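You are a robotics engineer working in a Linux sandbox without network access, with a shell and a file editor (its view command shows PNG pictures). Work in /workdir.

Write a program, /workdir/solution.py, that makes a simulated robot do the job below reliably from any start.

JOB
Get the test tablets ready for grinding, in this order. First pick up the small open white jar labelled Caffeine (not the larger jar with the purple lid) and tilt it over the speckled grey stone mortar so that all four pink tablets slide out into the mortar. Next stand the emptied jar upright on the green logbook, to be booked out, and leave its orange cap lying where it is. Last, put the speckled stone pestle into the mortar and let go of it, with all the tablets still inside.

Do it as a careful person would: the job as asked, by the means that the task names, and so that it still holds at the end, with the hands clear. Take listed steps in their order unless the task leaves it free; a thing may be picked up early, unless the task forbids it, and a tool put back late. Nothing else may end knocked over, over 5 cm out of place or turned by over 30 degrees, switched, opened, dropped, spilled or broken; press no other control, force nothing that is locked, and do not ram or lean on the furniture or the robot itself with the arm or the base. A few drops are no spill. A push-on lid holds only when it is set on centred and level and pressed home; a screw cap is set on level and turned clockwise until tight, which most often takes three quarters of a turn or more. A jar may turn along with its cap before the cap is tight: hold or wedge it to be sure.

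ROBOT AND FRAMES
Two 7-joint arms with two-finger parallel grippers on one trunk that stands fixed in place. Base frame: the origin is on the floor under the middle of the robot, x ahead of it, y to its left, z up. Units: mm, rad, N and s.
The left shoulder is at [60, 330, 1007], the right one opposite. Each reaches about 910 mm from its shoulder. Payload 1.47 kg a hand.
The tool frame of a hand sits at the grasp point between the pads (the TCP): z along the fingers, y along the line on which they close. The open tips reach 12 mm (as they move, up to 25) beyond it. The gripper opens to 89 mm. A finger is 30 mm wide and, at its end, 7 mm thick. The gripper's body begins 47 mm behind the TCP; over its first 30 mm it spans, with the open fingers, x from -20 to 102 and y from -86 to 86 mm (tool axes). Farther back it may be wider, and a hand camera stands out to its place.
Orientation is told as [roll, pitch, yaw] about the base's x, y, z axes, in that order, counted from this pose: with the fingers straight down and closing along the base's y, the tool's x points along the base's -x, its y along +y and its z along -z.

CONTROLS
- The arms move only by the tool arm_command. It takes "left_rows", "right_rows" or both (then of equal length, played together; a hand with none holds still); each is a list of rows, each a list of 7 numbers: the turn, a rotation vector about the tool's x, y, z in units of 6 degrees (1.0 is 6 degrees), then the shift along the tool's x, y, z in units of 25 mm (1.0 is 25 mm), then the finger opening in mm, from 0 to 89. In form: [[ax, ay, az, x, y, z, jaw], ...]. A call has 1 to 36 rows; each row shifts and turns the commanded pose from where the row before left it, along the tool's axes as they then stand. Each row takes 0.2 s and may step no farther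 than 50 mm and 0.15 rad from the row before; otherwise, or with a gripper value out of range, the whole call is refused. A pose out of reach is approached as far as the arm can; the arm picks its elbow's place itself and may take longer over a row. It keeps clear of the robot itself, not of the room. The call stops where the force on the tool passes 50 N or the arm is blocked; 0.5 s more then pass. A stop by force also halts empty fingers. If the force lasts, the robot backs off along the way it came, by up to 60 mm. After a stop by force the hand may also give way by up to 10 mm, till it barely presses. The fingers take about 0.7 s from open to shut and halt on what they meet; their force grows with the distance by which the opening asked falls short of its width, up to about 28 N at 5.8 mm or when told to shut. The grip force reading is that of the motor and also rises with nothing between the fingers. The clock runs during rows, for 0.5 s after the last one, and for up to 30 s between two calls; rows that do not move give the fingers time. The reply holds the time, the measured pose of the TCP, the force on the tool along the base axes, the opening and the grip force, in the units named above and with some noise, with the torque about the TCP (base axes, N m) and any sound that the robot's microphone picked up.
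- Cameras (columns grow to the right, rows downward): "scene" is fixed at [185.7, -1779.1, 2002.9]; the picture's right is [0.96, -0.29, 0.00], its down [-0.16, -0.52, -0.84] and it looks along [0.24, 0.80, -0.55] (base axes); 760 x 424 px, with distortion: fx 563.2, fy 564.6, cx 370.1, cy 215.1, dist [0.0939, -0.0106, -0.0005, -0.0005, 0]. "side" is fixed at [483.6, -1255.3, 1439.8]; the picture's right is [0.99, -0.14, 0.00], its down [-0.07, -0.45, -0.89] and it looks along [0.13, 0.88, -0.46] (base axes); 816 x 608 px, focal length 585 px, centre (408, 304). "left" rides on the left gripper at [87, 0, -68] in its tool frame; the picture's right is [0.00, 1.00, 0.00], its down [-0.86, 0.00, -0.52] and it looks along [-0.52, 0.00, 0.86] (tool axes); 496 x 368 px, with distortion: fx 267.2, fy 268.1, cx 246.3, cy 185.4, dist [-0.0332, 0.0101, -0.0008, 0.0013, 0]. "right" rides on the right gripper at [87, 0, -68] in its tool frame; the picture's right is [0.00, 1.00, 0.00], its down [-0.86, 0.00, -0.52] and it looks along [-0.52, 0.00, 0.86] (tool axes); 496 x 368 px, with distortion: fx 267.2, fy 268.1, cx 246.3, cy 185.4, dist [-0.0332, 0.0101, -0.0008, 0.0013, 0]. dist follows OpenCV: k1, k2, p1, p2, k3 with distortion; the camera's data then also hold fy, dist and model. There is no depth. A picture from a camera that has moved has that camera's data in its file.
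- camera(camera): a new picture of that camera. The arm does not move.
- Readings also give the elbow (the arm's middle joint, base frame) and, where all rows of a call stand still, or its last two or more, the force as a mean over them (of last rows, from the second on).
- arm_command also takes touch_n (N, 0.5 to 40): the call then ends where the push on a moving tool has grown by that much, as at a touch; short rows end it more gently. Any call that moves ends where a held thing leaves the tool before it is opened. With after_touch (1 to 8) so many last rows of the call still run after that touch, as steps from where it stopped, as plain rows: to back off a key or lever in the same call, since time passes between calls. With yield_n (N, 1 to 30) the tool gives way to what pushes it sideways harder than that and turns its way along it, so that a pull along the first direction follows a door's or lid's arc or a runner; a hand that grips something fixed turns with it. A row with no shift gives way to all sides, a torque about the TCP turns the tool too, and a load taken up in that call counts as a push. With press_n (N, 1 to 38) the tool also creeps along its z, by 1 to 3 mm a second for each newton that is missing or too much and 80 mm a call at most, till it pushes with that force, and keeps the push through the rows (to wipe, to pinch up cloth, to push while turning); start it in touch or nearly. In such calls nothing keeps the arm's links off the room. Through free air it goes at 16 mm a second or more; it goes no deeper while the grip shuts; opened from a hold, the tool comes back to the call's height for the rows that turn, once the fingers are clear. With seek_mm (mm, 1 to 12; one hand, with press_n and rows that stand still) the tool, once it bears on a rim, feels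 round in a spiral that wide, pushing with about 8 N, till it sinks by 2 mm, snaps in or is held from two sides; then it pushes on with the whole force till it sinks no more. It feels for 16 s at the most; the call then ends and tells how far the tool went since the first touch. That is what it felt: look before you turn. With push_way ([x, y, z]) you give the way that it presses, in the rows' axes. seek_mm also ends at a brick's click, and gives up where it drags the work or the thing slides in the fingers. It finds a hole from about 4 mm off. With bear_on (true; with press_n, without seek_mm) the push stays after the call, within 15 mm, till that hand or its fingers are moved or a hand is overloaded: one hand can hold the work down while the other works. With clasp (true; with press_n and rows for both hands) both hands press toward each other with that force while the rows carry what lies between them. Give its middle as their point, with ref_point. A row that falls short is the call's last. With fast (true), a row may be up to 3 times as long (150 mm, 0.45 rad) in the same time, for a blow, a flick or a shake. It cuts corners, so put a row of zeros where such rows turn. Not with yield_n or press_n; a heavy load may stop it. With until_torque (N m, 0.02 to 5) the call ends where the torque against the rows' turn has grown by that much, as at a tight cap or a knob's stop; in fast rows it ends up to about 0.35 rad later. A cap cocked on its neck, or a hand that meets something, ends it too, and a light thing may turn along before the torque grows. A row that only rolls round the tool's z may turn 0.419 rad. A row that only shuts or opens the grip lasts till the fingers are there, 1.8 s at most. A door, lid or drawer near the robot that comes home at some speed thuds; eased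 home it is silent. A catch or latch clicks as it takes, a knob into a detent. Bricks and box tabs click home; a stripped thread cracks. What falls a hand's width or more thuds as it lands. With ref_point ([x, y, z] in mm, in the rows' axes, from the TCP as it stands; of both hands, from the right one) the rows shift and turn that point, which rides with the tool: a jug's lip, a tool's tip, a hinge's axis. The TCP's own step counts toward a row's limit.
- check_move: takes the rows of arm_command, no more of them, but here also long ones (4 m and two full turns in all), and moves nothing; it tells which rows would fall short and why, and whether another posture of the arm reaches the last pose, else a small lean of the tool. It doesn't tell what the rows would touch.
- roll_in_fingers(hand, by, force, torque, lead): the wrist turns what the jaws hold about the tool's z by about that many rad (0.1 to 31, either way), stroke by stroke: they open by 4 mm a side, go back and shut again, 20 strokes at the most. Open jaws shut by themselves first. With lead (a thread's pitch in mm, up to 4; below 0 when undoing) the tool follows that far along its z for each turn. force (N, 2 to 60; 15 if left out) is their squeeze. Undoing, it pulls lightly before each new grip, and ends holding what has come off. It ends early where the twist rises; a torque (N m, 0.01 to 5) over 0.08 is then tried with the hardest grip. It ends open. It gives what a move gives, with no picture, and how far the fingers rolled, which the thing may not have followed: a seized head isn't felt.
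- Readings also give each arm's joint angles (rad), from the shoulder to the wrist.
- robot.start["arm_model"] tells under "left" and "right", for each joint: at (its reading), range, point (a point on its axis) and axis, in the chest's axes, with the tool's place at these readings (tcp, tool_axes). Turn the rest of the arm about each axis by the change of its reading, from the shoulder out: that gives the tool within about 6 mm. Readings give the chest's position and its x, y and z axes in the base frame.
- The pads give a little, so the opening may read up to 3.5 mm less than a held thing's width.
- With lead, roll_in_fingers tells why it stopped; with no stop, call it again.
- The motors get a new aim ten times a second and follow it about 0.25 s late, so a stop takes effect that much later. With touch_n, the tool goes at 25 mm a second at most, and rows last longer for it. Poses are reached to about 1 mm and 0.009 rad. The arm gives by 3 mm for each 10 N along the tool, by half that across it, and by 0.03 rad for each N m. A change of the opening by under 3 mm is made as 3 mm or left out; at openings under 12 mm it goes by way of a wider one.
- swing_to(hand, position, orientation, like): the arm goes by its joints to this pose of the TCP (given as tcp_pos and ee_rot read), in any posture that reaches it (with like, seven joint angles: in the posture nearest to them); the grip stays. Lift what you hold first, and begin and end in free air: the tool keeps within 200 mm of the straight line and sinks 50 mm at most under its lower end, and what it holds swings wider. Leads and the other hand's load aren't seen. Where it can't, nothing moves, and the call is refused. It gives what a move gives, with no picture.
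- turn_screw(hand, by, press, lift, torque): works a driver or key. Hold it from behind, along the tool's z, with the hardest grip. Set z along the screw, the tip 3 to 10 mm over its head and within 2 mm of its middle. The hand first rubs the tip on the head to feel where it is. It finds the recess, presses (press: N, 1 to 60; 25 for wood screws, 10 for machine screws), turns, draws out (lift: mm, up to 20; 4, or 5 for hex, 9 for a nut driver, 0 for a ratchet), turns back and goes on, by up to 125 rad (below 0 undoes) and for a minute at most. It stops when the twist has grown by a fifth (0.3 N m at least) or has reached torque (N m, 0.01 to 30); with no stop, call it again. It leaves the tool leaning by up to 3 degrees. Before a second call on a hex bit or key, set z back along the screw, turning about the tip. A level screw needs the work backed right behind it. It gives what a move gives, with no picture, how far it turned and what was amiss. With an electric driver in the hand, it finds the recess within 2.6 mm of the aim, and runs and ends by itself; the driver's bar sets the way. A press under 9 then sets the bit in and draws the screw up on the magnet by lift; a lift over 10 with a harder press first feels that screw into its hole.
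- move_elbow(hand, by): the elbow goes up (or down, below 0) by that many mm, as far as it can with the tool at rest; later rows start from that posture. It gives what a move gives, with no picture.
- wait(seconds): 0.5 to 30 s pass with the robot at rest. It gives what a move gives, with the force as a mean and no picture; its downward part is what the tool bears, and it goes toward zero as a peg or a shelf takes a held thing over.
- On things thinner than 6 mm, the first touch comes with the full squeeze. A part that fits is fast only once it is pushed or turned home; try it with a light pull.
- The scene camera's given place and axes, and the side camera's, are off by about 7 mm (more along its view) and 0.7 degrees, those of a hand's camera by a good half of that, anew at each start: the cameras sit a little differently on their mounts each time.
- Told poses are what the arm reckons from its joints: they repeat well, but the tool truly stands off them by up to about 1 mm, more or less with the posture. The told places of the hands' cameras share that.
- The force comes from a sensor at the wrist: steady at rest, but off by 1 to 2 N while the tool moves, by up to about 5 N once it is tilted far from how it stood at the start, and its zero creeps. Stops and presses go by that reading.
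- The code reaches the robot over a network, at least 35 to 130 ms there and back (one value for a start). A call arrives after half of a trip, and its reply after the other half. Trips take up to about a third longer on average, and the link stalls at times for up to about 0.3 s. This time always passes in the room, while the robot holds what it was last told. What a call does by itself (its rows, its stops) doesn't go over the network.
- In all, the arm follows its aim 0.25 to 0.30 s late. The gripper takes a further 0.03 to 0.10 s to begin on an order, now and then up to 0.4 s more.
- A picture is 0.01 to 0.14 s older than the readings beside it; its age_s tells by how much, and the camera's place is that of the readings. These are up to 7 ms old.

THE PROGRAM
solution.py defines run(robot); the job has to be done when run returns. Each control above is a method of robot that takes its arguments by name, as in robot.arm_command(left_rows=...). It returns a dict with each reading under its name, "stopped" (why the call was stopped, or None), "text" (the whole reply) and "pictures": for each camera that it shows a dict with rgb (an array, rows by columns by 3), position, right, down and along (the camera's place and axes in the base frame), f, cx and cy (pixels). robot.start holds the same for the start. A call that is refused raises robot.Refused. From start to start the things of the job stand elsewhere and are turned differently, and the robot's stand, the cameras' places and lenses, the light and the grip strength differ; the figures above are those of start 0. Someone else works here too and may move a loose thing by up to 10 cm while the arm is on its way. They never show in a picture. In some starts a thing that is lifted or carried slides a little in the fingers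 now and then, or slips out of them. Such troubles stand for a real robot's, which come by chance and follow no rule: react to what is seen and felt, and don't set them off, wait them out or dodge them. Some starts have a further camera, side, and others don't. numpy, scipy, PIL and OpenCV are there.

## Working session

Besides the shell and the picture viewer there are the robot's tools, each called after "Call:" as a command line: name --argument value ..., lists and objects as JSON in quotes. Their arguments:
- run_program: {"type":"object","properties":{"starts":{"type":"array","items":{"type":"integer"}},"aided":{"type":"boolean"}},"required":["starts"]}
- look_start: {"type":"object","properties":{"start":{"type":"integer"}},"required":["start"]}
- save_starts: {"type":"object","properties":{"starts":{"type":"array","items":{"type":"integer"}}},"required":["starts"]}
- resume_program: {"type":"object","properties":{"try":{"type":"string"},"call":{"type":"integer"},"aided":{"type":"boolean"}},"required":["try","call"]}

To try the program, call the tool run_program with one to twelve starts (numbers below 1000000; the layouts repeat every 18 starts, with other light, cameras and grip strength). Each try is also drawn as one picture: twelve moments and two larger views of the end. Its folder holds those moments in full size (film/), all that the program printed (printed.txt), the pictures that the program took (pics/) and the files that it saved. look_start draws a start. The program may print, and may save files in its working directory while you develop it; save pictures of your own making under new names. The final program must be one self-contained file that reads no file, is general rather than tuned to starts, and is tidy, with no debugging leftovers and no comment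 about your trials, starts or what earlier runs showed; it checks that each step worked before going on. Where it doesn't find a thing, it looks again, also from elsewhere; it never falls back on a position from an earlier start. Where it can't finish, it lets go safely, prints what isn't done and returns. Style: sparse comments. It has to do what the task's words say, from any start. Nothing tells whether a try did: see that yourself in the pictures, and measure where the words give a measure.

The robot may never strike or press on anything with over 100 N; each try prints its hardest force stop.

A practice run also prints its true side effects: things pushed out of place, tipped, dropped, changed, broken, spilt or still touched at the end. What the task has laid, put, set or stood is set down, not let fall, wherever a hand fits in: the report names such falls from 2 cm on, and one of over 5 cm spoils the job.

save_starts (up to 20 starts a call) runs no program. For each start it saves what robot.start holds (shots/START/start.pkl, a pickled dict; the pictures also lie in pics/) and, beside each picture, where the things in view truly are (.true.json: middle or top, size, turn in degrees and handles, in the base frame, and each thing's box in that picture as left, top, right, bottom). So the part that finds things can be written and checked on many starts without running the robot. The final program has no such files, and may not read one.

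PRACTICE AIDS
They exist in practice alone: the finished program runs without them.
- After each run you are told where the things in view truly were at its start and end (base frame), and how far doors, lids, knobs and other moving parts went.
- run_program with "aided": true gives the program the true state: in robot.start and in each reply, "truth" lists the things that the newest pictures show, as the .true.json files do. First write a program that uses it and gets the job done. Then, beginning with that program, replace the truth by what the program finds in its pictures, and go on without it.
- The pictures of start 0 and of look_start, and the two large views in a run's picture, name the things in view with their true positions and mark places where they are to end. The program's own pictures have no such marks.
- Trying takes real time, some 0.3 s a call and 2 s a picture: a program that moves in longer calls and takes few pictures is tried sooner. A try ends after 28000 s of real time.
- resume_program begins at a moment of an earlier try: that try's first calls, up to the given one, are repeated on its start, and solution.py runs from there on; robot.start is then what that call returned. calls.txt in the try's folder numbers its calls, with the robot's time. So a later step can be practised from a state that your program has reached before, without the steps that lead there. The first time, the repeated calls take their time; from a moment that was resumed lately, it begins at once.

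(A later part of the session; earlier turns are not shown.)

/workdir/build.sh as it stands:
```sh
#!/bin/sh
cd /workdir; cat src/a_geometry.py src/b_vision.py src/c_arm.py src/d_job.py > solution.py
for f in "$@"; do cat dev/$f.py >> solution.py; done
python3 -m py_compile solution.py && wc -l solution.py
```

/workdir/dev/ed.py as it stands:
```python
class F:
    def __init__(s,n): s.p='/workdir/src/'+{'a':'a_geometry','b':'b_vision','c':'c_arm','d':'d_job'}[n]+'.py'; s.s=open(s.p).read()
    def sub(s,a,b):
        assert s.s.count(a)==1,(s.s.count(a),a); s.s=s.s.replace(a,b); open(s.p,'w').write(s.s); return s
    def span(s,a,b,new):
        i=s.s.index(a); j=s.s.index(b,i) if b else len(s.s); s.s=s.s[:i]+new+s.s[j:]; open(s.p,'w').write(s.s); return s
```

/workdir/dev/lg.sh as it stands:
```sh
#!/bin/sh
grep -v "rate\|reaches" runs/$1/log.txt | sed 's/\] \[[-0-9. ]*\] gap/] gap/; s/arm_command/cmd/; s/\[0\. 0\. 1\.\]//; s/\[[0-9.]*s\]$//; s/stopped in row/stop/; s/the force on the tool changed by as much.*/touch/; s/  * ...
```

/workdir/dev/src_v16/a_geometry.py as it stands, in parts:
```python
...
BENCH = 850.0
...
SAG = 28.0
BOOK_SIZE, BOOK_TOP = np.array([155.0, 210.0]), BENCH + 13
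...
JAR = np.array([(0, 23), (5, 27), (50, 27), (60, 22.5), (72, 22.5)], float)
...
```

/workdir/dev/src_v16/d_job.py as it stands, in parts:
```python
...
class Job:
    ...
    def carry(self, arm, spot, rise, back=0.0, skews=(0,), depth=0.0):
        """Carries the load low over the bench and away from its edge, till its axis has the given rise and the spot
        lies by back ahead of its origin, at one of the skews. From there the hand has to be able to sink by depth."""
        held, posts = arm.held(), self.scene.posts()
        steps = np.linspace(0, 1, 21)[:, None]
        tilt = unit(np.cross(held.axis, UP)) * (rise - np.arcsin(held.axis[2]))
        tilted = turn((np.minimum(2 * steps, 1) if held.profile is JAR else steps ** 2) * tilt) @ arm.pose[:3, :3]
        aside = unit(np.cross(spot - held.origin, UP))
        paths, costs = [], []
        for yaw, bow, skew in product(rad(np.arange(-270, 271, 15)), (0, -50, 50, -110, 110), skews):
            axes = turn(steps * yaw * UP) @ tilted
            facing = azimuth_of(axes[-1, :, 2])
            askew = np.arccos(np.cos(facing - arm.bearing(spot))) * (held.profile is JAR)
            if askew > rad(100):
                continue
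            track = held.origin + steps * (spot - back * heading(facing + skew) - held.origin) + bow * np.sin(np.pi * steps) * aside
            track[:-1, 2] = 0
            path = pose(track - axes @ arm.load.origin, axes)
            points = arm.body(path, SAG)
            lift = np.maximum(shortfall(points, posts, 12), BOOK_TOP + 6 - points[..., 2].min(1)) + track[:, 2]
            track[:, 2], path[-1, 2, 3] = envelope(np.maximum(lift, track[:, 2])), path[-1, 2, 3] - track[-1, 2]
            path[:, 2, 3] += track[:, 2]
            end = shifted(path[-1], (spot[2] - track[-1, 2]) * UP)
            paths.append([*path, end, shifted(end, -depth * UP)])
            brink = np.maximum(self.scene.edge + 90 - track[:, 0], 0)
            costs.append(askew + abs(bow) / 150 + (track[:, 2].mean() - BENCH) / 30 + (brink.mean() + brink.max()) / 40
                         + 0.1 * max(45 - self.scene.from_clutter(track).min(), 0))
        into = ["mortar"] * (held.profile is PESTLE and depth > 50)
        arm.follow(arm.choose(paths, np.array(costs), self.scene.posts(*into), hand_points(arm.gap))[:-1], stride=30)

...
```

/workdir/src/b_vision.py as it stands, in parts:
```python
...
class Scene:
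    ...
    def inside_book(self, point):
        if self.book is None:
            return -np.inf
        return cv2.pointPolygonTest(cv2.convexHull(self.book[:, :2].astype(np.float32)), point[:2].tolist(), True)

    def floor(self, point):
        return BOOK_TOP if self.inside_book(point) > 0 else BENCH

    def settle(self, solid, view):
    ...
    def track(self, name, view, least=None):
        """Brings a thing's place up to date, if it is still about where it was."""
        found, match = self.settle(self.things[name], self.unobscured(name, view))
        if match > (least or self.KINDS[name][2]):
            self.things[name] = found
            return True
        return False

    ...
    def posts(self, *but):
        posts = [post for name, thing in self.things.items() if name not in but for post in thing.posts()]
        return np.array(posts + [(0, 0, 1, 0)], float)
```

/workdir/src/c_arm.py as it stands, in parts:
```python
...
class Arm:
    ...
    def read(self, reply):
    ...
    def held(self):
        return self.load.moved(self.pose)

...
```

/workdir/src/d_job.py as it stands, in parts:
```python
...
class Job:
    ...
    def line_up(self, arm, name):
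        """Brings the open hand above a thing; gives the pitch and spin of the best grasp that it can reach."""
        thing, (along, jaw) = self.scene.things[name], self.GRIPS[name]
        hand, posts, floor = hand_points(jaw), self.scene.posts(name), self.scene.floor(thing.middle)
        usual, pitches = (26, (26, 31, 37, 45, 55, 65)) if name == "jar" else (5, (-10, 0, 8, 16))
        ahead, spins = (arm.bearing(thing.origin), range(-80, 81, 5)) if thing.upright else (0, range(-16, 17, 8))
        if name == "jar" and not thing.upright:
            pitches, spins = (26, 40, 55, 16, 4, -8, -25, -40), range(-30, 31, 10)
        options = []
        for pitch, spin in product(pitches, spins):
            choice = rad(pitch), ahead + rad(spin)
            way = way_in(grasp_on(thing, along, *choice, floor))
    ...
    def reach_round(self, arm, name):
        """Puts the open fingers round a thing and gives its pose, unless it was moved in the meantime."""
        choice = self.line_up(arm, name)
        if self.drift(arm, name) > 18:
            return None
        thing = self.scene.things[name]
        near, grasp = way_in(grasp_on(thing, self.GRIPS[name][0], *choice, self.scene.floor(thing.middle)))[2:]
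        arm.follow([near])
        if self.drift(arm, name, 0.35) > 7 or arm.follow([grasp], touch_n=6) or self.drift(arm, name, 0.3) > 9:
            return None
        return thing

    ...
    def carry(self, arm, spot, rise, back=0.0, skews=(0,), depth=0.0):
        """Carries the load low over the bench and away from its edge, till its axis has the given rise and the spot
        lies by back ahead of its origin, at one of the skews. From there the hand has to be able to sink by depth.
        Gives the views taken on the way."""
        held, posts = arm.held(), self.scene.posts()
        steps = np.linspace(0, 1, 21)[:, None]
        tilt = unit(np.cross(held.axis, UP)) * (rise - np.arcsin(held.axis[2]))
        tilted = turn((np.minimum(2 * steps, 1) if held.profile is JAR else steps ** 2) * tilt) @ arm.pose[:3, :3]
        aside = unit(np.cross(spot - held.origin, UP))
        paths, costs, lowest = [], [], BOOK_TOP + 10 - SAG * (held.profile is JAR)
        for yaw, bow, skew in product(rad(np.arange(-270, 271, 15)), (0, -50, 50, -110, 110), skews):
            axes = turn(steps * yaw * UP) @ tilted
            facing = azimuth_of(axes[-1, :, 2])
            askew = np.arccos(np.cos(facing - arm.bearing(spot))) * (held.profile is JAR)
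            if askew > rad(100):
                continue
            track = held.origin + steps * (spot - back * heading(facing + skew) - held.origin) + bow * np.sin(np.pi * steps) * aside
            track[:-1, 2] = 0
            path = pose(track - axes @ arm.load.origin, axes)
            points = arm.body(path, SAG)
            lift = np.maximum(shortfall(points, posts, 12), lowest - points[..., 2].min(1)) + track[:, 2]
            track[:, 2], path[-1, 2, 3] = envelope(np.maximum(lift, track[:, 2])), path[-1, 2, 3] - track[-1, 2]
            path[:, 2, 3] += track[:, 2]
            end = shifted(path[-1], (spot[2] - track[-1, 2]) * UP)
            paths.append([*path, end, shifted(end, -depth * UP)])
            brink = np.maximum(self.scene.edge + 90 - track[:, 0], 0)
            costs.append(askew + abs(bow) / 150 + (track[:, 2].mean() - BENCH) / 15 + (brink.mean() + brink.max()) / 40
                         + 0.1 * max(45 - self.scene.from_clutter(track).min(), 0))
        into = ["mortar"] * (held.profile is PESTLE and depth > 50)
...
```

```bash
cd /workdir && dev/lg.sh 017_start20 | grep -v " fit " | grep -v "pic " | sed -n '18,75p' | cut -c1-130
```

```text
 36.0 #21 cmd right 2 [ 575. -156. 886.] gap 74.0 F [-0.2, -0.1, 0.0] 
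 36.0 drift right jar 0.30 -> 0.84 S([ 575. -155. 886.] )TRUE [577.0, -156.0, 886.0] 0 
 37.9 #23 cmd right 1 [ 575. -156. 886.] gap 53.6 F [-0.3, -0.2, -0.2] 
 39.1 #25 cmd right 2 [ 575. -156. 901.] gap 53.6 F [-0.5, -0.3, -0.5] 
 39.1 measure_grip right . -> None along 35 pitch 24 rise 88 mid [ 574. -156. 902.] err [-6. 1. 5.] TRUE [577.0, -155.0, 902.0] 0 
 41.7 #28 cmd right 3 [ 607. -162. 909.] gap 53.6 F [-0.1, -0.4, -0.4] 
 41.7 measure_grip right . -> None along 35 pitch 24 rise 89 mid [ 606. -162. 910.] err [-6. 1. 5.] TRUE [609.0, -161.0, 910.0] 1 
 43.3 #30 cmd right 3 [ 648. -171. 909.] gap 53.6 F [-0.5, -0.4, -0.8] 
 43.3 measure_grip right . -> None along 36 pitch 23 rise 88 mid [ 647. -172. 910.] err [-6. 1. 5.] TRUE [650.0, -170.0, 910.0] 1 
 46.8 #32 cmd right 12 [ 624. -134. 946.] gap 53.6 F [-0.1, -0.2, -0.6] 
 46.8 measure_grip right . -> None along 36 pitch 25 rise 89 mid [ 624. -134. 946.] err [-6. 1. 5.] TRUE [625.0, -132.0, 946.0] 2 
 48.9 #34 cmd right 5 [ 577. -111. 1008.] gap 53.6 F [-0.1, -0.2, -0.7] 
 48.9 measure_grip right . -> None along 36 pitch 26 rise 88 mid [ 579. -110. 1008.] err [-6. 1. 5.] TRUE [578.0, -109.0, 1008.0] 
 48.9 carry right [623. -16.5 972. ] 1.57 -> (. . . .) 
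 48.9 measure_grip right . -> None along 37 pitch 27 rise 87 mid [ 579. -110. 1007.] err [-6. 1. 5.] TRUE [578.0, -109.0, 1008.0] 
 48.9 drift right mortar -> 2.37 S([622. -14. 895.] )TRUE [623.0, -19.0, 895.0] 0 
 48.9 measure_grip right . -> None along 37 pitch 27 rise 87 mid [ 579. -110. 1007.] err [-6. 1. 5.] TRUE [578.0, -109.0, 1008.0] 
 48.9 drift right mortar -> 0.00 S([622. -14. 895.] )TRUE [623.0, -19.0, 895.0] 0 
 56.8 #39 cmd right 20 [ 654. -17. 1002.] gap 52.9 F [-0.3, -0.3, -0.1] 
 64.6 #40 cmd right 36 [620. -23. 996.] gap 52.2 F [-0.4, -0.3, -0.5] heard: thud
 66.0 #41 cmd right 4 [ 615. -29. 1000.] gap 51.4 F [-0.4, -0.4, -0.5] 
 67.3 #42 wait right 0 [ 615. -29. 1000.] gap 51.4 F [-0.4, -0.4, -0.7] 
 74.5 #43 cmd right 33 [ 620. -16. 1019.] gap 51.4 F [-0.4, 0.0, -0.5] 
 76.1 #44 cmd right 4 [ 568. -105. 1018.] gap 51.4 F [-0.3, -0.2, -0.3] 
 76.1 measure_grip right . -> None along 34 pitch 23 rise 58 mid [ 570. -104. 1020.] err [-6. 1. 5.] TRUE [570.0, -103.0, 1018.0] 
 76.1 inspect right -> (0 4) 
 79.0 #47 cmd right 5 [ 592. -139. 944.] gap 51.4 F [-0.4, 0.0, 0.1] 
 79.0 measure_grip right . -> None along 34 pitch 23 rise 64 mid [ 593. -139. 946.] err [-6. 1. 5.] TRUE [593.0, -138.0, 944.0] 26
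 80.9 #49 cmd right 2 [ 612. -172. 913.] gap 51.4 F [-0.2, -0.5, -0.5] 
 80.9 measure_grip right . -> None along 35 pitch 23 rise 71 mid [ 613. -172. 914.] err [-6. 1. 5.] TRUE [614.0, -171.0, 913.0] 19
 82.4 #51 cmd right 2 [ 630. -208. 914.] gap 51.4 F [0.4, -0.8, -0.4] 
 82.4 measure_grip right . -> None along 35 pitch 23 rise 77 mid [ 631. -207. 915.] err [-6. 1. 5.] TRUE [632.0, -206.0, 914.0] 13
 83.9 #53 cmd right 2 [ 642. -243. 912.] gap 51.4 F [-0.1, 0.4, -0.4] 
 83.9 measure_grip right . -> None along 35 pitch 22 rise 82 mid [ 642. -243. 912.] err [-6. 1. 5.] TRUE [644.0, -242.0, 912.0] 6 
 85.4 #55 cmd right 2 [ 650. -278. 909.] gap 51.4 F [-0.4, 0.1, -0.7] 
 85.4 measure_grip right . -> None along 35 pitch 21 rise 87 mid [ 650. -280. 911.] err [-6. 1. 5.] TRUE [652.0, -278.0, 910.0] 0 
 86.8 #57 cmd right 2 [ 658. -313. 908.] gap 51.4 F [-0.2, -0.2, 0.1] 
 86.8 measure_grip right . -> None along 35 pitch 22 rise 88 mid [ 657. -313. 909.] err [-6. 1. 5.] TRUE [659.0, -312.0, 909.0] 0 
 88.3 #59 cmd right 2 [ 659. -348. 907.] gap 51.4 F [-0.2, 0.0, -0.6] 
 88.3 measure_grip right . -> None along 35 pitch 21 rise 88 mid [ 658. -348. 908.] err [-6. 1. 5.] TRUE [661.0, -347.0, 908.0] 0 
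 89.8 #61 cmd right 2 [ 657. -386. 908.] gap 51.4 F [-0.3, -0.1, -0.8] 
 89.8 measure_grip right . -> None along 34 pitch 21 rise 88 mid [ 656. -386. 909.] err [-6. 1. 5.] TRUE [659.0, -385.0, 909.0] 0 
 91.5 #63 cmd right 2 [ 652. -423. 909.] gap 51.4 F [-0.4, -0.4, -0.7] 
 91.5 measure_grip right . -> None along 35 pitch 21 rise 88 mid [ 650. -423. 910.] err [-6. 1. 5.] TRUE [654.0, -423.0, 910.0] 0 
 93.2 #65 cmd right 3 [ 646. -462. 909.] gap 51.4 F [-0.3, -0.2, -0.8] 
 93.2 measure_grip right . -> None along 35 pitch 22 rise 89 mid [ 645. -461. 910.] err [-6. 1. 5.] TRUE [648.0, -462.0, 910.0] 0 
 93.2 carry right [ 646. -462. 875.] 1.57 -> . 
 93.2 find_book (. . . .) 0.10 -> True [ 644. -464. 863.] 
 98.0 #67 cmd right 6 [ 646. -461. 898.] gap 51.4 F [-0.1, -0.3, -0.4] stop 5 (right hand): touch
 99.2 #68 cmd right 1 [ 646. -461. 898.] gap 70.3 F [-0.4, -0.6, -0.2] 
 101.6 #69 cmd right 8 [ 564. -460. 1108.] gap 70.3 F [-0.4, -0.2, -0.4] 
 101.6 let_go right 863.00 8 -> S([ 646. -461. 899.] [ 0.02 -0. 1. ]) 
 101.6 find_book (.) 0.40 -> True [ 642. -460. 863.] 
 107.4 #71 swing_to right 0 [ 432. -450. 1181.] gap 70.3 F [-0.4, 0.1, -0.5] 
 108.6 #72 cmd left 1 [ 433. 450. 1181.] gap 52.2 F [0.1, -0.1, 0.1] 
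 111.4 #73 swing_to left 0 [ 691. 174. 1120.] gap 52.2 F [-0.1, 0.1, 0.0] 
 112.4 #75 cmd left 2 [ 694. 172. 1073.] gap 52.2 F [-0.4, 0.0, 0.1] 
 112.4 line_up left pestle -> (-0.17 0.14) 
```

Call:
run_program --starts '[21,23,24,25,26,28,31,32,34,35]' --aided true

```text
start 21: the program ran to its end; ended at 174 s after 108 calls; force stops 0; side effects: none; picture: runs/018_start21/film.png
truly, at the start (base frame, mm): tablet jar middle [538.0, -191.0, 886.0], turned -46.0 degrees; mortar middle [550.0, 25.0, 895.0], turned 10.0 degrees; sample logbook middle [592.0, -378.0, 856.0], turned 88.0 degrees; pestle middle [530.0, 360.0, 869.0], turned -87.0 degrees
truly, at the end (base frame, mm): tablet jar middle [598.0, -370.0, 899.0], turned -57.0 degrees; mortar middle [550.0, 25.0, 895.0], turned 10.0 degrees; tablet middle [566.0, 53.0, 882.0], turned 75.0 degrees; tablet middle [575.0, 9.0, 877.0], turned 148.0 degrees; tablet middle [526.0, 28.0, 877.0], turned 100.0 degrees; tablet middle [573.0, 40.0, 877.0], turned 48.0 degrees; sample logbook middle [592.0, -378.0, 856.0], turned 88.0 degrees; pestle middle [537.0, -1.0, 939.0], turned 69.0 degrees; bench towel middle [629.0, 678.0, 851.0], its own corners [[508.0, 829.0, 852.0], [517.0, 531.0, 852.0], [740.0, 531.0, 851.0], [732.0, 829.0, 851.0]], 100% lying open
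truly, parts that move: prep bench fifth drawer slides from 0 (shut) to 380 (open) mm: 0 at the start, 0 to 0 on the way, 0 at the end; prep bench fourth drawer slides from 0 (shut) to 380 (open) mm: 0 at the start, 0 to 0 on the way, 0 at the end; prep bench sixth top drawer slides from 0 (shut) to 380 (open) mm: 0 at the start, 0 to 0 on the way, 0 at the end; prep bench third top drawer slides from 0 (shut) to 380 (open) mm: 0 at the start, 0 to 0 on the way, 0 at the end
Done.

start 23: the program ran to its end; ended at 351 s after 228 calls; force stops 0; side effects: none; picture: runs/018_start23/film.png
truly, at the start (base frame, mm): tablet jar middle [580.0, -206.0, 886.0], turned 168.0 degrees; mortar middle [722.0, 33.0, 895.0], turned -13.0 degrees; sample logbook middle [648.0, -490.0, 856.0], turned 171.0 degrees; pestle middle [706.0, 316.0, 869.0], turned 162.0 degrees
truly, at the end (base frame, mm): tablet jar middle [646.0, -492.0, 899.0], turned 112.0 degrees; mortar middle [722.0, 33.0, 895.0], turned -13.0 degrees; tablet middle [700.0, 52.0, 877.0], turned -171.0 degrees; tablet middle [750.0, 26.0, 877.0], turned -81.0 degrees; sample logbook middle [648.0, -490.0, 856.0], turned 171.0 degrees; pestle middle [720.0, 3.0, 939.0], turned 82.0 degrees
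truly, parts that move: prep bench fifth drawer slides from 0 (shut) to 380 (open) mm: 0 at the start, 0 to 0 on the way, 0 at the end; prep bench fourth drawer slides from 0 (shut) to 380 (open) mm: 0 at the start, 0 to 0 on the way, 0 at the end; prep bench sixth top drawer slides from 0 (shut) to 380 (open) mm: 0 at the start, 0 to 0 on the way, 0 at the end
Setback: the load slipped down and has landed.
Setback: the load slipped out of the fingers.
Setback: the load slipped out of the fingers.
Setback: the load slipped out of the fingers.
Done.

start 24: the program ran to its end; ended at 156 s after 91 calls; force stops 0; side effects: none; picture: runs/018_start24/film.png
truly, at the start (base frame, mm): tablet jar middle [690.0, -18.0, 886.0], turned -9.0 degrees; mortar middle [642.0, 111.0, 895.0], turned 107.0 degrees; sample logbook middle [792.0, -319.0, 856.0], turned -3.0 degrees; pestle middle [640.0, 308.0, 869.0], turned -66.0 degrees
truly, at the end (base frame, mm): tablet jar middle [789.0, -316.0, 899.0], turned -34.0 degrees; mortar middle [642.0, 111.0, 895.0], turned 107.0 degrees; tablet middle [618.0, 105.0, 877.0], turned -88.0 degrees; tablet middle [634.0, 141.0, 877.0], turned -154.0 degrees; tablet middle [652.0, 140.0, 877.0], turned -66.0 degrees; sample logbook middle [792.0, -319.0, 856.0], turned -3.0 degrees; pestle middle [642.0, 86.0, 937.0], turned 93.0 degrees
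truly, parts that move: prep bench fifth drawer slides from 0 (shut) to 380 (open) mm: 0 at the start, 0 to 0 on the way, 0 at the end; prep bench fourth drawer slides from 0 (shut) to 380 (open) mm: 0 at the start, 0 to 0 on the way, 0 at the end; prep bench third top drawer slides from 0 (shut) to 380 (open) mm: 0 at the start, 0 to 0 on the way, 0 at the end
Done.

start 25: the program ran to its end; ended at 311 s after 199 calls; force stops 0; side effects: none; picture: runs/018_start25/film.png
truly, at the start (base frame, mm): tablet jar middle [587.0, -296.0, 886.0], turned -111.0 degrees; mortar middle [636.0, -57.0, 895.0], turned 145.0 degrees; sample logbook middle [576.0, -476.0, 856.0], turned -168.0 degrees; pestle middle [589.0, 221.0, 869.0], turned -140.0 degrees
truly, at the end (base frame, mm): tablet jar middle [573.0, -495.0, 899.0], turned -63.0 degrees; mortar middle [636.0, -57.0, 895.0], turned 146.0 degrees; tablet middle [611.0, -64.0, 882.0], turned 31.0 degrees; tablet middle [614.0, -49.0, 877.0], turned -71.0 degrees; sample logbook middle [576.0, -493.0, 856.0], turned -171.0 degrees; pestle middle [640.0, -83.0, 937.0], turned 85.0 degrees; bench towel middle [629.0, 628.0, 851.0], its own corners [[508.0, 779.0, 852.0], [517.0, 481.0, 852.0], [740.0, 481.0, 851.0], [732.0, 779.0, 851.0]], 100% lying open; tablet jar cap middle [720.0, -360.0, 858.0], turned -90.0 degrees
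truly, parts that move: prep bench fifth drawer slides from 0 (shut) to 380 (open) mm: 0 at the start, 0 to 0 on the way, 0 at the end; prep bench fourth drawer slides from 0 (shut) to 380 (open) mm: 0 at the start, 0 to 0 on the way, 0 at the end; prep bench third top drawer slides from 0 (shut) to 380 (open) mm: 0 at the start, 0 to 0 on the way, 0 at the end
Setback: the load slipped out of the fingers.
Setback: the right arm fell short.
Setback: the load slipped down and has landed.
Done.

start 26: the program ran to its end; ended at 260 s after 167 calls; force stops 0; side effects: none; picture: runs/018_start26/film.png
truly, at the start (base frame, mm): tablet jar middle [582.0, -350.0, 886.0], turned -69.0 degrees; mortar middle [612.0, -57.0, 895.0], turned -50.0 degrees; sample logbook middle [639.0, -570.0, 856.0], turned 68.0 degrees; pestle middle [613.0, 301.0, 869.0], turned 101.0 degrees
truly, at the end (base frame, mm): tablet jar middle [641.0, -568.0, 899.0], turned -75.0 degrees; mortar middle [612.0, -57.0, 895.0], turned -50.0 degrees; sample logbook middle [639.0, -570.0, 856.0], turned 68.0 degrees; pestle middle [607.0, -79.0, 937.0], turned 82.0 degrees; bench towel middle [679.0, 628.0, 851.0], its own corners [[558.0, 779.0, 852.0], [567.0, 481.0, 852.0], [790.0, 482.0, 851.0], [782.0, 779.0, 851.0]], 100% lying open
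truly, parts that move: prep bench fifth drawer slides from 0 (shut) to 380 (open) mm: 0 at the start, 0 to 0 on the way, 0 at the end; prep bench fourth drawer slides from 0 (shut) to 380 (open) mm: 0 at the start, 0 to 0 on the way, 0 at the end; prep bench sixth top drawer slides from 0 (shut) to 380 (open) mm: 0 at the start, 0 to 0 on the way, 0 at the end; prep bench third top drawer slides from 0 (shut) to 380 (open) mm: 0 at the start, 0 to 0 on the way, 0 at the end
Setback: the load slipped down and has landed.
Setback: the load slipped out of the fingers.
Done.

start 28: the program ran to its end; ended at 167 s after 95 calls; force stops 0; side effects: none; picture: runs/018_start28/film.png
truly, at the start (base frame, mm): tablet jar middle [604.0, -158.0, 886.0], turned 97.0 degrees; mortar middle [614.0, -14.0, 895.0], turned 107.0 degrees; sample logbook middle [631.0, -453.0, 856.0], turned 93.0 degrees; pestle middle [731.0, 250.0, 869.0], turned -46.0 degrees
truly, at the end (base frame, mm): tablet jar middle [633.0, -456.0, 899.0], turned 59.0 degrees; mortar middle [614.0, -14.0, 895.0], turned 107.0 degrees; tablet middle [618.0, -30.0, 877.0], turned -110.0 degrees; tablet middle [640.0, 2.0, 877.0], turned -173.0 degrees; tablet middle [638.0, 6.0, 888.0], turned 68.0 degrees; tablet middle [590.0, -21.0, 877.0], turned -179.0 degrees; sample logbook middle [631.0, -453.0, 856.0], turned 93.0 degrees; pestle middle [621.0, -35.0, 935.0], turned 105.0 degrees
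truly, parts that move: prep bench fifth drawer slides from 0 (shut) to 380 (open) mm: 0 at the start, 0 to 0 on the way, 0 at the end; prep bench fourth drawer slides from 0 (shut) to 380 (open) mm: 0 at the start, 0 to 0 on the way, 0 at the end; prep bench sixth top drawer slides from 0 (shut) to 380 (open) mm: 0 at the start, 0 to 0 on the way, 0 at the end; prep bench third top drawer slides from 0 (shut) to 380 (open) mm: 0 at the start, 0 to 0 on the way, 0 at the end
The jar is empty; 3 tablets can be told apart in the mortar.
Done.

start 31: the program ran to its end; ended at 158 s after 100 calls; force stops 0; side effects: none; picture: runs/018_start31/film.png
truly, at the start (base frame, mm): tablet jar middle [848.0, -276.0, 886.0], turned 136.0 degrees; mortar middle [646.0, -23.0, 895.0], turned 82.0 degrees; sample logbook middle [642.0, -513.0, 856.0], turned -97.0 degrees; pestle middle [695.0, 137.0, 869.0], turned -122.0 degrees
truly, at the end (base frame, mm): tablet jar middle [645.0, -523.0, 899.0], turned 155.0 degrees; mortar middle [646.0, -23.0, 895.0], turned 82.0 degrees; tablet middle [623.0, -2.0, 877.0], turned -141.0 degrees; tablet middle [663.0, -12.0, 882.0], turned -167.0 degrees; sample logbook middle [642.0, -513.0, 856.0], turned -97.0 degrees; pestle middle [654.0, -49.0, 938.0], turned 116.0 degrees
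truly, parts that move: prep bench fifth drawer slides from 0 (shut) to 380 (open) mm: 0 at the start, 0 to 0 on the way, 0 at the end; prep bench fourth drawer slides from 0 (shut) to 380 (open) mm: 0 at the start, 0 to 0 on the way, 0 at the end; prep bench sixth top drawer slides from 0 (shut) to 380 (open) mm: 0 at the start, 0 to 0 on the way, 0 at the end; prep bench sixth medium drawer slides from 0 (shut) to 380 (open) mm: 0 at the start, 0 to 0 on the way, 0 at the end
Done.

start 32: the program ran to its end; ended at 158 s after 94 calls; force stops 0; side effects: none; picture: runs/018_start32/film.png
truly, at the start (base frame, mm): tablet jar middle [574.0, -242.0, 886.0], turned -156.0 degrees; mortar middle [671.0, -46.0, 895.0], turned 6.0 degrees; tablet middle [578.0, -254.0, 857.0], turned -121.0 degrees; tablet middle [586.0, -238.0, 857.0], turned -81.0 degrees; sample logbook middle [639.0, -468.0, 856.0], turned -20.0 degrees; pestle middle [631.0, 161.0, 869.0], turned -72.0 degrees
truly, at the end (base frame, mm): tablet jar middle [643.0, -468.0, 899.0], turned 174.0 degrees; mortar middle [671.0, -46.0, 895.0], turned 6.0 degrees; tablet middle [690.0, -32.0, 877.0], turned -88.0 degrees; tablet middle [659.0, -54.0, 877.0], turned -19.0 degrees; tablet middle [649.0, -65.0, 877.0], turned 61.0 degrees; tablet middle [643.0, -43.0, 877.0], turned -51.0 degrees; sample logbook middle [639.0, -468.0, 856.0], turned -21.0 degrees; pestle middle [684.0, -62.0, 935.0], turned 123.0 degrees; bench towel middle [679.0, 628.0, 851.0], its own corners [[558.0, 779.0, 852.0], [567.0, 481.0, 852.0], [790.0, 482.0, 851.0], [782.0, 779.0, 851.0]], 100% lying open
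truly, parts that move: prep bench fifth drawer slides from 0 (shut) to 380 (open) mm: 0 at the start, 0 to 0 on the way, 0 at the end; prep bench fourth drawer slides from 0 (shut) to 380 (open) mm: 0 at the start, 0 to 0 on the way, 0 at the end; prep bench sixth top drawer slides from 0 (shut) to 380 (open) mm: 0 at the start, 0 to 0 on the way, 0 at the end
Done.

start 34: the program ran to its end; ended at 210 s after 137 calls; force stops 0; side effects: none; picture: runs/018_start34/film.png
truly, at the start (base frame, mm): tablet jar middle [826.0, -95.0, 886.0], turned 138.0 degrees; mortar middle [659.0, -17.0, 895.0], turned -165.0 degrees; sample logbook middle [634.0, -440.0, 856.0], turned -171.0 degrees; pestle middle [671.0, 189.0, 869.0], turned -173.0 degrees
truly, at the end (base frame, mm): tablet jar middle [631.0, -443.0, 899.0], turned 92.0 degrees; mortar middle [659.0, -17.0, 895.0], turned -165.0 degrees; tablet middle [684.0, -7.0, 877.0], turned 61.0 degrees; sample logbook middle [634.0, -440.0, 856.0], turned -171.0 degrees; pestle middle [672.0, -39.0, 937.0], turned 110.0 degrees; sampling spoon middle [848.0, 230.0, 857.0], turned -80.0 degrees; granulate jar cap middle [848.0, -199.0, 927.0], turned -96.0 degrees; granulate jar middle [848.0, -199.0, 891.0], turned -96.0 degrees
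Setback: the jar is held too badly to pour from.
Done.

start 35: the program ran to its end; ended at 171 s after 114 calls; force stops 0; side effects: none; picture: runs/018_start35/film.png
truly, at the start (base frame, mm): tablet jar middle [692.0, -5.0, 886.0], turned -95.0 degrees; mortar middle [571.0, 146.0, 895.0], turned 49.0 degrees; sample logbook middle [701.0, -378.0, 856.0], turned 5.0 degrees; pestle middle [567.0, 310.0, 869.0], turned 16.0 degrees
truly, at the end (base frame, mm): tablet jar middle [704.0, -381.0, 899.0], turned -125.0 degrees; mortar middle [571.0, 146.0, 895.0], turned 49.0 degrees; tablet middle [543.0, 154.0, 877.0], turned 20.0 degrees; sample logbook middle [701.0, -378.0, 856.0], turned 5.0 degrees; pestle middle [557.0, 128.0, 935.0], turned 46.0 degrees; bench towel middle [629.0, 678.0, 851.0], its own corners [[508.0, 829.0, 852.0], [517.0, 531.0, 852.0], [740.0, 531.0, 851.0], [732.0, 829.0, 851.0]], 100% lying open
truly, parts that move: prep bench fifth drawer slides from 0 (shut) to 380 (open) mm: 0 at the start, 0 to 0 on the way, 0 at the end; prep bench fourth drawer slides from 0 (shut) to 380 (open) mm: 0 at the start, 0 to 0 on the way, 0 at the end; prep bench third top drawer slides from 0 (shut) to 380 (open) mm: 0 at the start, 0 to 0 on the way, 0 at the end
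Done.
```

```bash
cd /workdir && for s in 23 25 26; do echo "=== $s"; dev/lg.sh 018_start$s | grep -v " fit " | grep -v " pic " | grep -B4 -A0 "PRINT Setback\|survey (" | grep -v "swing_to\|find_book\|^--" | sed 's/err \[[^]]*\]//; s/big jar \[[^]]*\] cap \[[^]]*\]//; s/survey ([^)]*) -> None/survey/; s/measure_grip/grip/; s/ \. -> None//' | cut -c1-140; done
```

```text
=== 23
 98.2 grip right along 36 pitch 25 rise 89 mid [ 626. -316. 910.]  TRUE [629.0, -318.0, 910.0] 1 
 99.7 #73 cmd right 1 [ 627. -340. 911.] gap 51.2 F [-1.4, -0.2, 0.6] 
 99.7 grip right along 61 pitch 25 rise 90 mid [ 616. -337. 885.]  TRUE [619.0, -338.0, 886.0] 0 
 101.4 #75 cmd right 1 [ 627. -340. 910.] gap 69.9 F [-1.1, -0.3, 0.4] 
 101.4 PRINT Setback: the load slipped down and has landed.
 118.8 survey  mortar [717. 31. 895.] jar [ 616. -340. 886.] pest
 177.7 #126 cmd left 1 [714. 312. 879.] gap 27.2 F [0.9, 0.0, 0.1] 
 179.1 #128 cmd left 3 [714. 313. 894.] gap 27.2 F [-0.5, -0.2, -3.5] 
 179.1 grip left along 61 pitch -5 rise 3 mid [709. 314. 883.]  TRUE [706.0, 316.0, 885.0] 0 
 183.6 #131 cmd left 23 [721. 294. 935.] gap 0.0 F [-0.3, 0.0, 0.0] stop 5 (left hand): the held thing left the tool; the commanded pose i
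 183.6 PRINT Setback: the load slipped out of the fingers.
 203.4 survey  mortar [717. 33. 895.] jar [ 642. -493. 899.] pestle [714. 314
 227.4 #156 cmd left 1 [723. 313. 878.] gap 26.4 F [-0.9, -0.4, 1.6] 
 228.8 #158 cmd left 2 [722. 313. 893.] gap 26.4 F [0.1, -0.3, -3.3] 
 228.8 grip left along 60 pitch -9 rise -1 mid [718. 315. 882.]  TRUE [710.0, 318.0, 884.0] 18 
 233.8 #161 cmd left 23 [745. 263. 933.] gap 0.0 F [-0.1, -0.4, -0.4] stop 7 (left hand): the held thing left the tool; the commanded pose i
 233.8 PRINT Setback: the load slipped out of the fingers.
 253.0 survey  mortar [717. 32. 895.] jar [ 643. -493. 899.] pestle [742. 288
 275.4 #184 cmd left 3 [742. 278. 882.] gap 51.6 F [-0.4, -0.1, 0.1] 
 275.4 drift left pestle 0.30 -> 0.24 S([738. 286. 867.] [ 0.92 -0.4 -0.04])TRUE [737.0, 287.0, 869.0] 18 
 277.0 #186 cmd left 1 [742. 278. 882.] gap 27.6 F [-0.5, 0.7, -0.1] 
 278.8 #188 cmd left 2 [744. 279. 905.] gap 0.0 F [-0.2, 0.1, -0.2] stop 2 (left hand): the held thing left the tool; the commanded pose i
 278.8 PRINT Setback: the load slipped out of the fingers.
 298.4 survey  mortar [717. 32. 895.] jar [ 643. -493. 899.] pestle [744. 292
=== 25
 88.9 grip right along 35 pitch 24 rise 88 mid [ 601. -300. 911.]  TRUE [604.0, -303.0, 911.0] 0 
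 90.5 #59 cmd right 2 [ 603. -334. 909.] gap 51.5 F [-0.1, 0.0, -0.1] 
 90.5 grip right along 45 pitch 5 rise 69 mid [ 608. -332. 897.]  TRUE [621.0, -333.0, 890.0] 57 
 92.8 #61 cmd right 2 [ 602. -366. 926.] gap 0.0 F [-0.3, -0.5, 1.3] stop 2 (right hand): the held thing left the tool; the commanded pose 
 92.8 PRINT Setback: the load slipped out of the fingers.
 111.8 survey  mortar [631. -54. 895.] jar [ 630. -352. 877.][1. 
 138.0 #83 cmd right 3 [ 628. -353. 881.] gap 74.2 F [-1.9, -0.6, 5.4] 
 138.0 drift right jar 0.30 -> 1.28 S([ 632. -352. 877.] [0.99 0.16 0. ])TRUE [633.0, -354.0, 876.0] 91 
 140.1 #85 cmd right 1 [ 631. -353. 886.] gap 53.8 F [0.2, -0.2, 11.4] 
 141.3 #87 cmd right 2 [ 629. -353. 892.] gap 53.8 F [0.1, 0.1, -0.2] 
 141.3 PRINT Setback: the right arm fell short.
 174.8 survey  mortar [632. -54. 895.] jar [ 588. -262. 886.] pes
 204.0 grip right along 36 pitch 25 rise 89 mid [ 580. -365. 909.]  TRUE [583.0, -369.0, 910.0] 1 
 206.3 #132 cmd right 3 [ 577. -399. 910.] gap 51.5 F [-0.1, 0.0, 0.0] 
 206.3 grip right along 48 pitch 24 rise 89 mid [ 578. -399. 898.]  TRUE [581.0, -403.0, 899.0] 0 
 207.9 #134 cmd right 1 [ 577. -399. 910.] gap 70.7 F [0.0, 0.0, 0.1] 
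 207.9 PRINT Setback: the load slipped down and has landed.
 225.9 survey  mortar [631. -54. 895.] jar [ 578. -400. 899.] pes
=== 26
 42.0 grip right along 36 pitch 23 rise 87 mid [ 586. -353. 902.]  TRUE [581.0, -352.0, 902.0] 0 
 44.7 #28 cmd right 4 [ 606. -324. 911.] gap 51.1 F [0.0, -0.7, 1.9] 
 44.7 grip right along 62 pitch 23 rise 88 mid [ 604. -324. 886.]  TRUE [599.0, -324.0, 886.0] 1 
 46.3 #30 cmd right 1 [ 606. -324. 910.] gap 68.4 F [-0.1, -0.1, 0.2] 
 46.3 PRINT Setback: the load slipped down and has landed.
 180.2 #122 cmd left 1 [614. 292. 878.] gap 28.1 F [0.1, -0.3, 0.7] 
 181.8 #124 cmd left 3 [615. 292. 894.] gap 28.1 F [0.2, 0.0, -2.8] 
 181.8 grip left along 64 pitch 11 rise 1 mid [613. 300. 879.]  TRUE [614.0, 302.0, 884.0] 0 
 186.7 #127 cmd left 23 [628. 254. 937.] gap 0.0 F [0.5, 0.1, 0.6] stop 5 (left hand): the held thing left the tool; the commanded pose i
 186.7 PRINT Setback: the load slipped out of the fingers.
 207.5 survey  mortar [618. -60. 895.] jar [ 646. -570. 899.] pestle [620. 29
```

```bash
cd /workdir && dev/lg.sh 018_start25 | sed -n '/^ 90.5 #60/,/^ 92.8/p;/^ 111.8 survey/,/^ 158/p' | grep -v " pic \|find_book" | cut -c1-150 | head -64; grep -n "#8[0-7] " runs/018_start25/log.txt | grep arm_command | cut -c1-140
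```

```text
 90.5 fit 0.35
 90.5 fit 0.79
 90.5 measure_grip right . -> None along 45 pitch 5 rise 69 mid [ 608. -332. 897.] err [ 3. 1. -3.] TRUE [621.0, -333.0, 890.0] 57 
 92.8 #61 cmd right 2 [ 602. -366. 926.] gap 0.0 F [-0.3, -0.5, 1.3] stop 2 (right hand): the held thing left the tool; the commanded pose 
 111.8 survey (jar logbook pestle mortar) -> None big jar [ 794. -238. 892.] cap [ 716. -358. 858.] mortar [631. -54. 895.] jar [ 630. -352. 877.][1. 
 128.9 #76 cmd right 1 [ 563. -40. 1181.] gap 73.9 F [0.1, -0.2, 0.1] 
 131.4 #77 swing_to right 0 [ 636. -352. 1120.] gap 73.6 F [0.2, -0.1, 0.5] 
 132.5 #79 cmd right 2 [ 634. -350. 1069.] gap 73.6 F [0.2, 0.2, 0.2] 
 132.5 line_up right jar -> (0.07 0.00) 
 132.5 fit 0.87
 132.5 drift right jar -> 0.93 S([ 628. -353. 877.] [0.99 0.16 0. ])TRUE [633.0, -354.0, 876.0] 91 
 134.1 #81 cmd right 4 [ 632. -353. 950.] gap 73.9 F [0.4, 0.1, 0.5] 
 134.1 fit 0.63
 134.1 drift right jar 0.35 -> 0.89 S([ 628. -352. 877.] [0.99 0.17 0. ])TRUE [633.0, -354.0, 876.0] 91 
 138.0 #83 cmd right 3 [ 628. -353. 881.] gap 74.2 F [-1.9, -0.6, 5.4] 
 138.0 fit 0.48
 138.0 drift right jar 0.30 -> 1.28 S([ 632. -352. 877.] [0.99 0.16 0. ])TRUE [633.0, -354.0, 876.0] 91 
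 140.1 #85 cmd right 1 [ 631. -353. 886.] gap 53.8 F [0.2, -0.2, 11.4] 
 140.1 fit 0.51
 141.3 #87 cmd right 2 [ 629. -353. 892.] gap 53.8 F [0.1, 0.1, -0.2] 
 141.3 PRINT Setback: the right arm fell short.
 144.5 #89 cmd right 8 [ 605. -318. 926.] gap 53.8 F [0.3, -0.1, -0.2] 
 144.5 fit 0.75
 144.5 measure_grip right . -> None along 38 pitch 2 rise 52 mid [ 609. -317. 920.] err [-1. 1. -2.] TRUE [614.0, -318.0, 924.0] 37 
 147.5 #91 cmd right 9 [ 592. -278. 918.] gap 53.8 F [0.5, -0.1, -0.5] 
 147.5 fit 0.76
 147.5 measure_grip right . -> None along 38 pitch 2 rise 75 mid [ 598. -274. 914.] err [-1. 1. -2.] TRUE [601.0, -276.0, 919.0] 14 
 149.6 #93 cmd right 5 [ 592. -259. 920.] gap 53.8 F [0.3, -0.3, -0.5] 
 149.6 fit 0.75
 149.6 measure_grip right . -> None along 37 pitch 2 rise 76 mid [ 597. -254. 917.] err [-1. 1. -2.] TRUE [600.0, -256.0, 922.0] 13 
 149.6 carry right [ 592. -258.8 880.08] 1.35 -> (. . .) 
 152.4 #95 cmd right 9 [ 592. -259. 889.] gap 53.8 F [0.6, -0.4, 0.2] stop 9 (right hand): touch
 154.4 #96 cmd right 7 [ 589. -261. 890.] gap 53.8 F [0.6, 1.3, 3.8] 
 155.4 #97 cmd right 1 [ 589. -262. 890.] gap 70.4 F [0.0, 0.2, 2.9] 
 157.8 #98 cmd right 9 [ 518. -317. 1102.] gap 70.4 F [0.7, -0.1, -0.2] 
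 157.8 let_go right 850.00 25 -> S([ 594. -257. 887.] [0.12 0.09 0.99]) 
 158.6 #99 cmd left 1 [ 432. 450. 1181.] gap 89.0 F [-0.1, 0.0, -0.3] 
139: 134.1 #81 arm_command right 4 [ 632. -353.  950.] [-0.   0.4 -0.   1.5 -0.   1.3 -0.2] gap 73.9 F [0.4, 0.1, 0.5] 
143: 138.0 #83 arm_command right 3 [ 628. -353.  881.] [-0.   0.5 -0.   1.7 -0.   1.1 -0.2] gap 74.2 F [-1.9, -0.6, 5.4] 
147: 140.1 #85 arm_command right 1 [ 631. -353.  886.] [-0.   0.5 -0.   1.7 -0.   1.1 -0.2] gap 53.8 F [0.2, -0.2, 11.4] 
150: 141.3 #87 arm_command right 2 [ 629. -353.  892.] [-0.   0.4 -0.   1.6 -0.   1.1 -0.2] gap 53.8 F [0.1, 0.1, -0.2] 
```

```bash
cd /workdir && python3 - <<'E'
exec(open('/workdir/dev/ed.py').read())
b=F('b')
b.sub('''    def floor(self, point):
        return BOOK_TOP if self.inside_book(point) > 0 else BENCH
''','''    def floor(self, point, around=0.0):
        return BOOK_TOP if self.inside_book(point) > -around else BENCH
''')
d=F('d')
d.sub('''self.scene.posts(name), self.scene.floor(thing.middle)''','''self.scene.posts(name), self.scene.floor(thing.middle, 55)''')
d.sub('''*choice, self.scene.floor(thing.middle)))[2:]''','''*choice, self.scene.floor(thing.middle, 55)))[2:]''')
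d.sub('''        paths, costs, lowest = [], [], BOOK_TOP + 10 - SAG * (held.profile is JAR)
''','''        paths, costs = [], []
''')
d.sub('''            lift = np.maximum(shortfall''','''            lowest = max(self.scene.floor(point, 70) for point in track[::4]) + 10 - SAG * (held.profile is JAR)
            lift = np.maximum(shortfall''')
E
./build.sh trace
```

```text
1137 solution.py
```

Call:
run_program --starts '[36]' --aided true

```text
start 36: the program ran to its end; ended at 175 s after 116 calls; force stops 0; side effects: none; picture: runs/019_start36/film.png
truly, at the start (base frame, mm): tablet jar middle [595.0, -288.0, 886.0], turned 120.0 degrees; mortar middle [718.0, -57.0, 895.0], turned -176.0 degrees; sample logbook middle [627.0, -675.0, 856.0], turned 24.0 degrees; pestle middle [632.0, 362.0, 869.0], turned 6.0 degrees
truly, at the end (base frame, mm): tablet jar middle [626.0, -673.0, 899.0], turned 77.0 degrees; mortar middle [718.0, -57.0, 895.0], turned -176.0 degrees; tablet middle [741.0, -39.0, 882.0], turned 129.0 degrees; sample logbook middle [627.0, -675.0, 856.0], turned 24.0 degrees; pestle middle [742.0, -68.0, 937.0], turned 156.0 degrees; bench towel middle [679.0, 628.0, 851.0], its own corners [[558.0, 779.0, 852.0], [567.0, 481.0, 852.0], [790.0, 481.0, 851.0], [782.0, 779.0, 851.0]], 100% lying open
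truly, parts that move: prep bench fifth drawer slides from 0 (shut) to 380 (open) mm: 0 at the start, 0 to 0 on the way, 0 at the end; prep bench fourth drawer slides from 0 (shut) to 380 (open) mm: 0 at the start, 0 to 0 on the way, 0 at the end; prep bench sixth top drawer slides from 0 (shut) to 380 (open) mm: 0 at the start, 0 to 0 on the way, 0 at the end; prep bench sixth medium drawer slides from 0 (shut) to 380 (open) mm: 0 at the start, 0 to 0 on the way, 0 at the end; prep bench third top drawer slides from 0 (shut) to 380 (open) mm: 0 at the start, 0 to 0 on the way, 0 at the end
Done.
```

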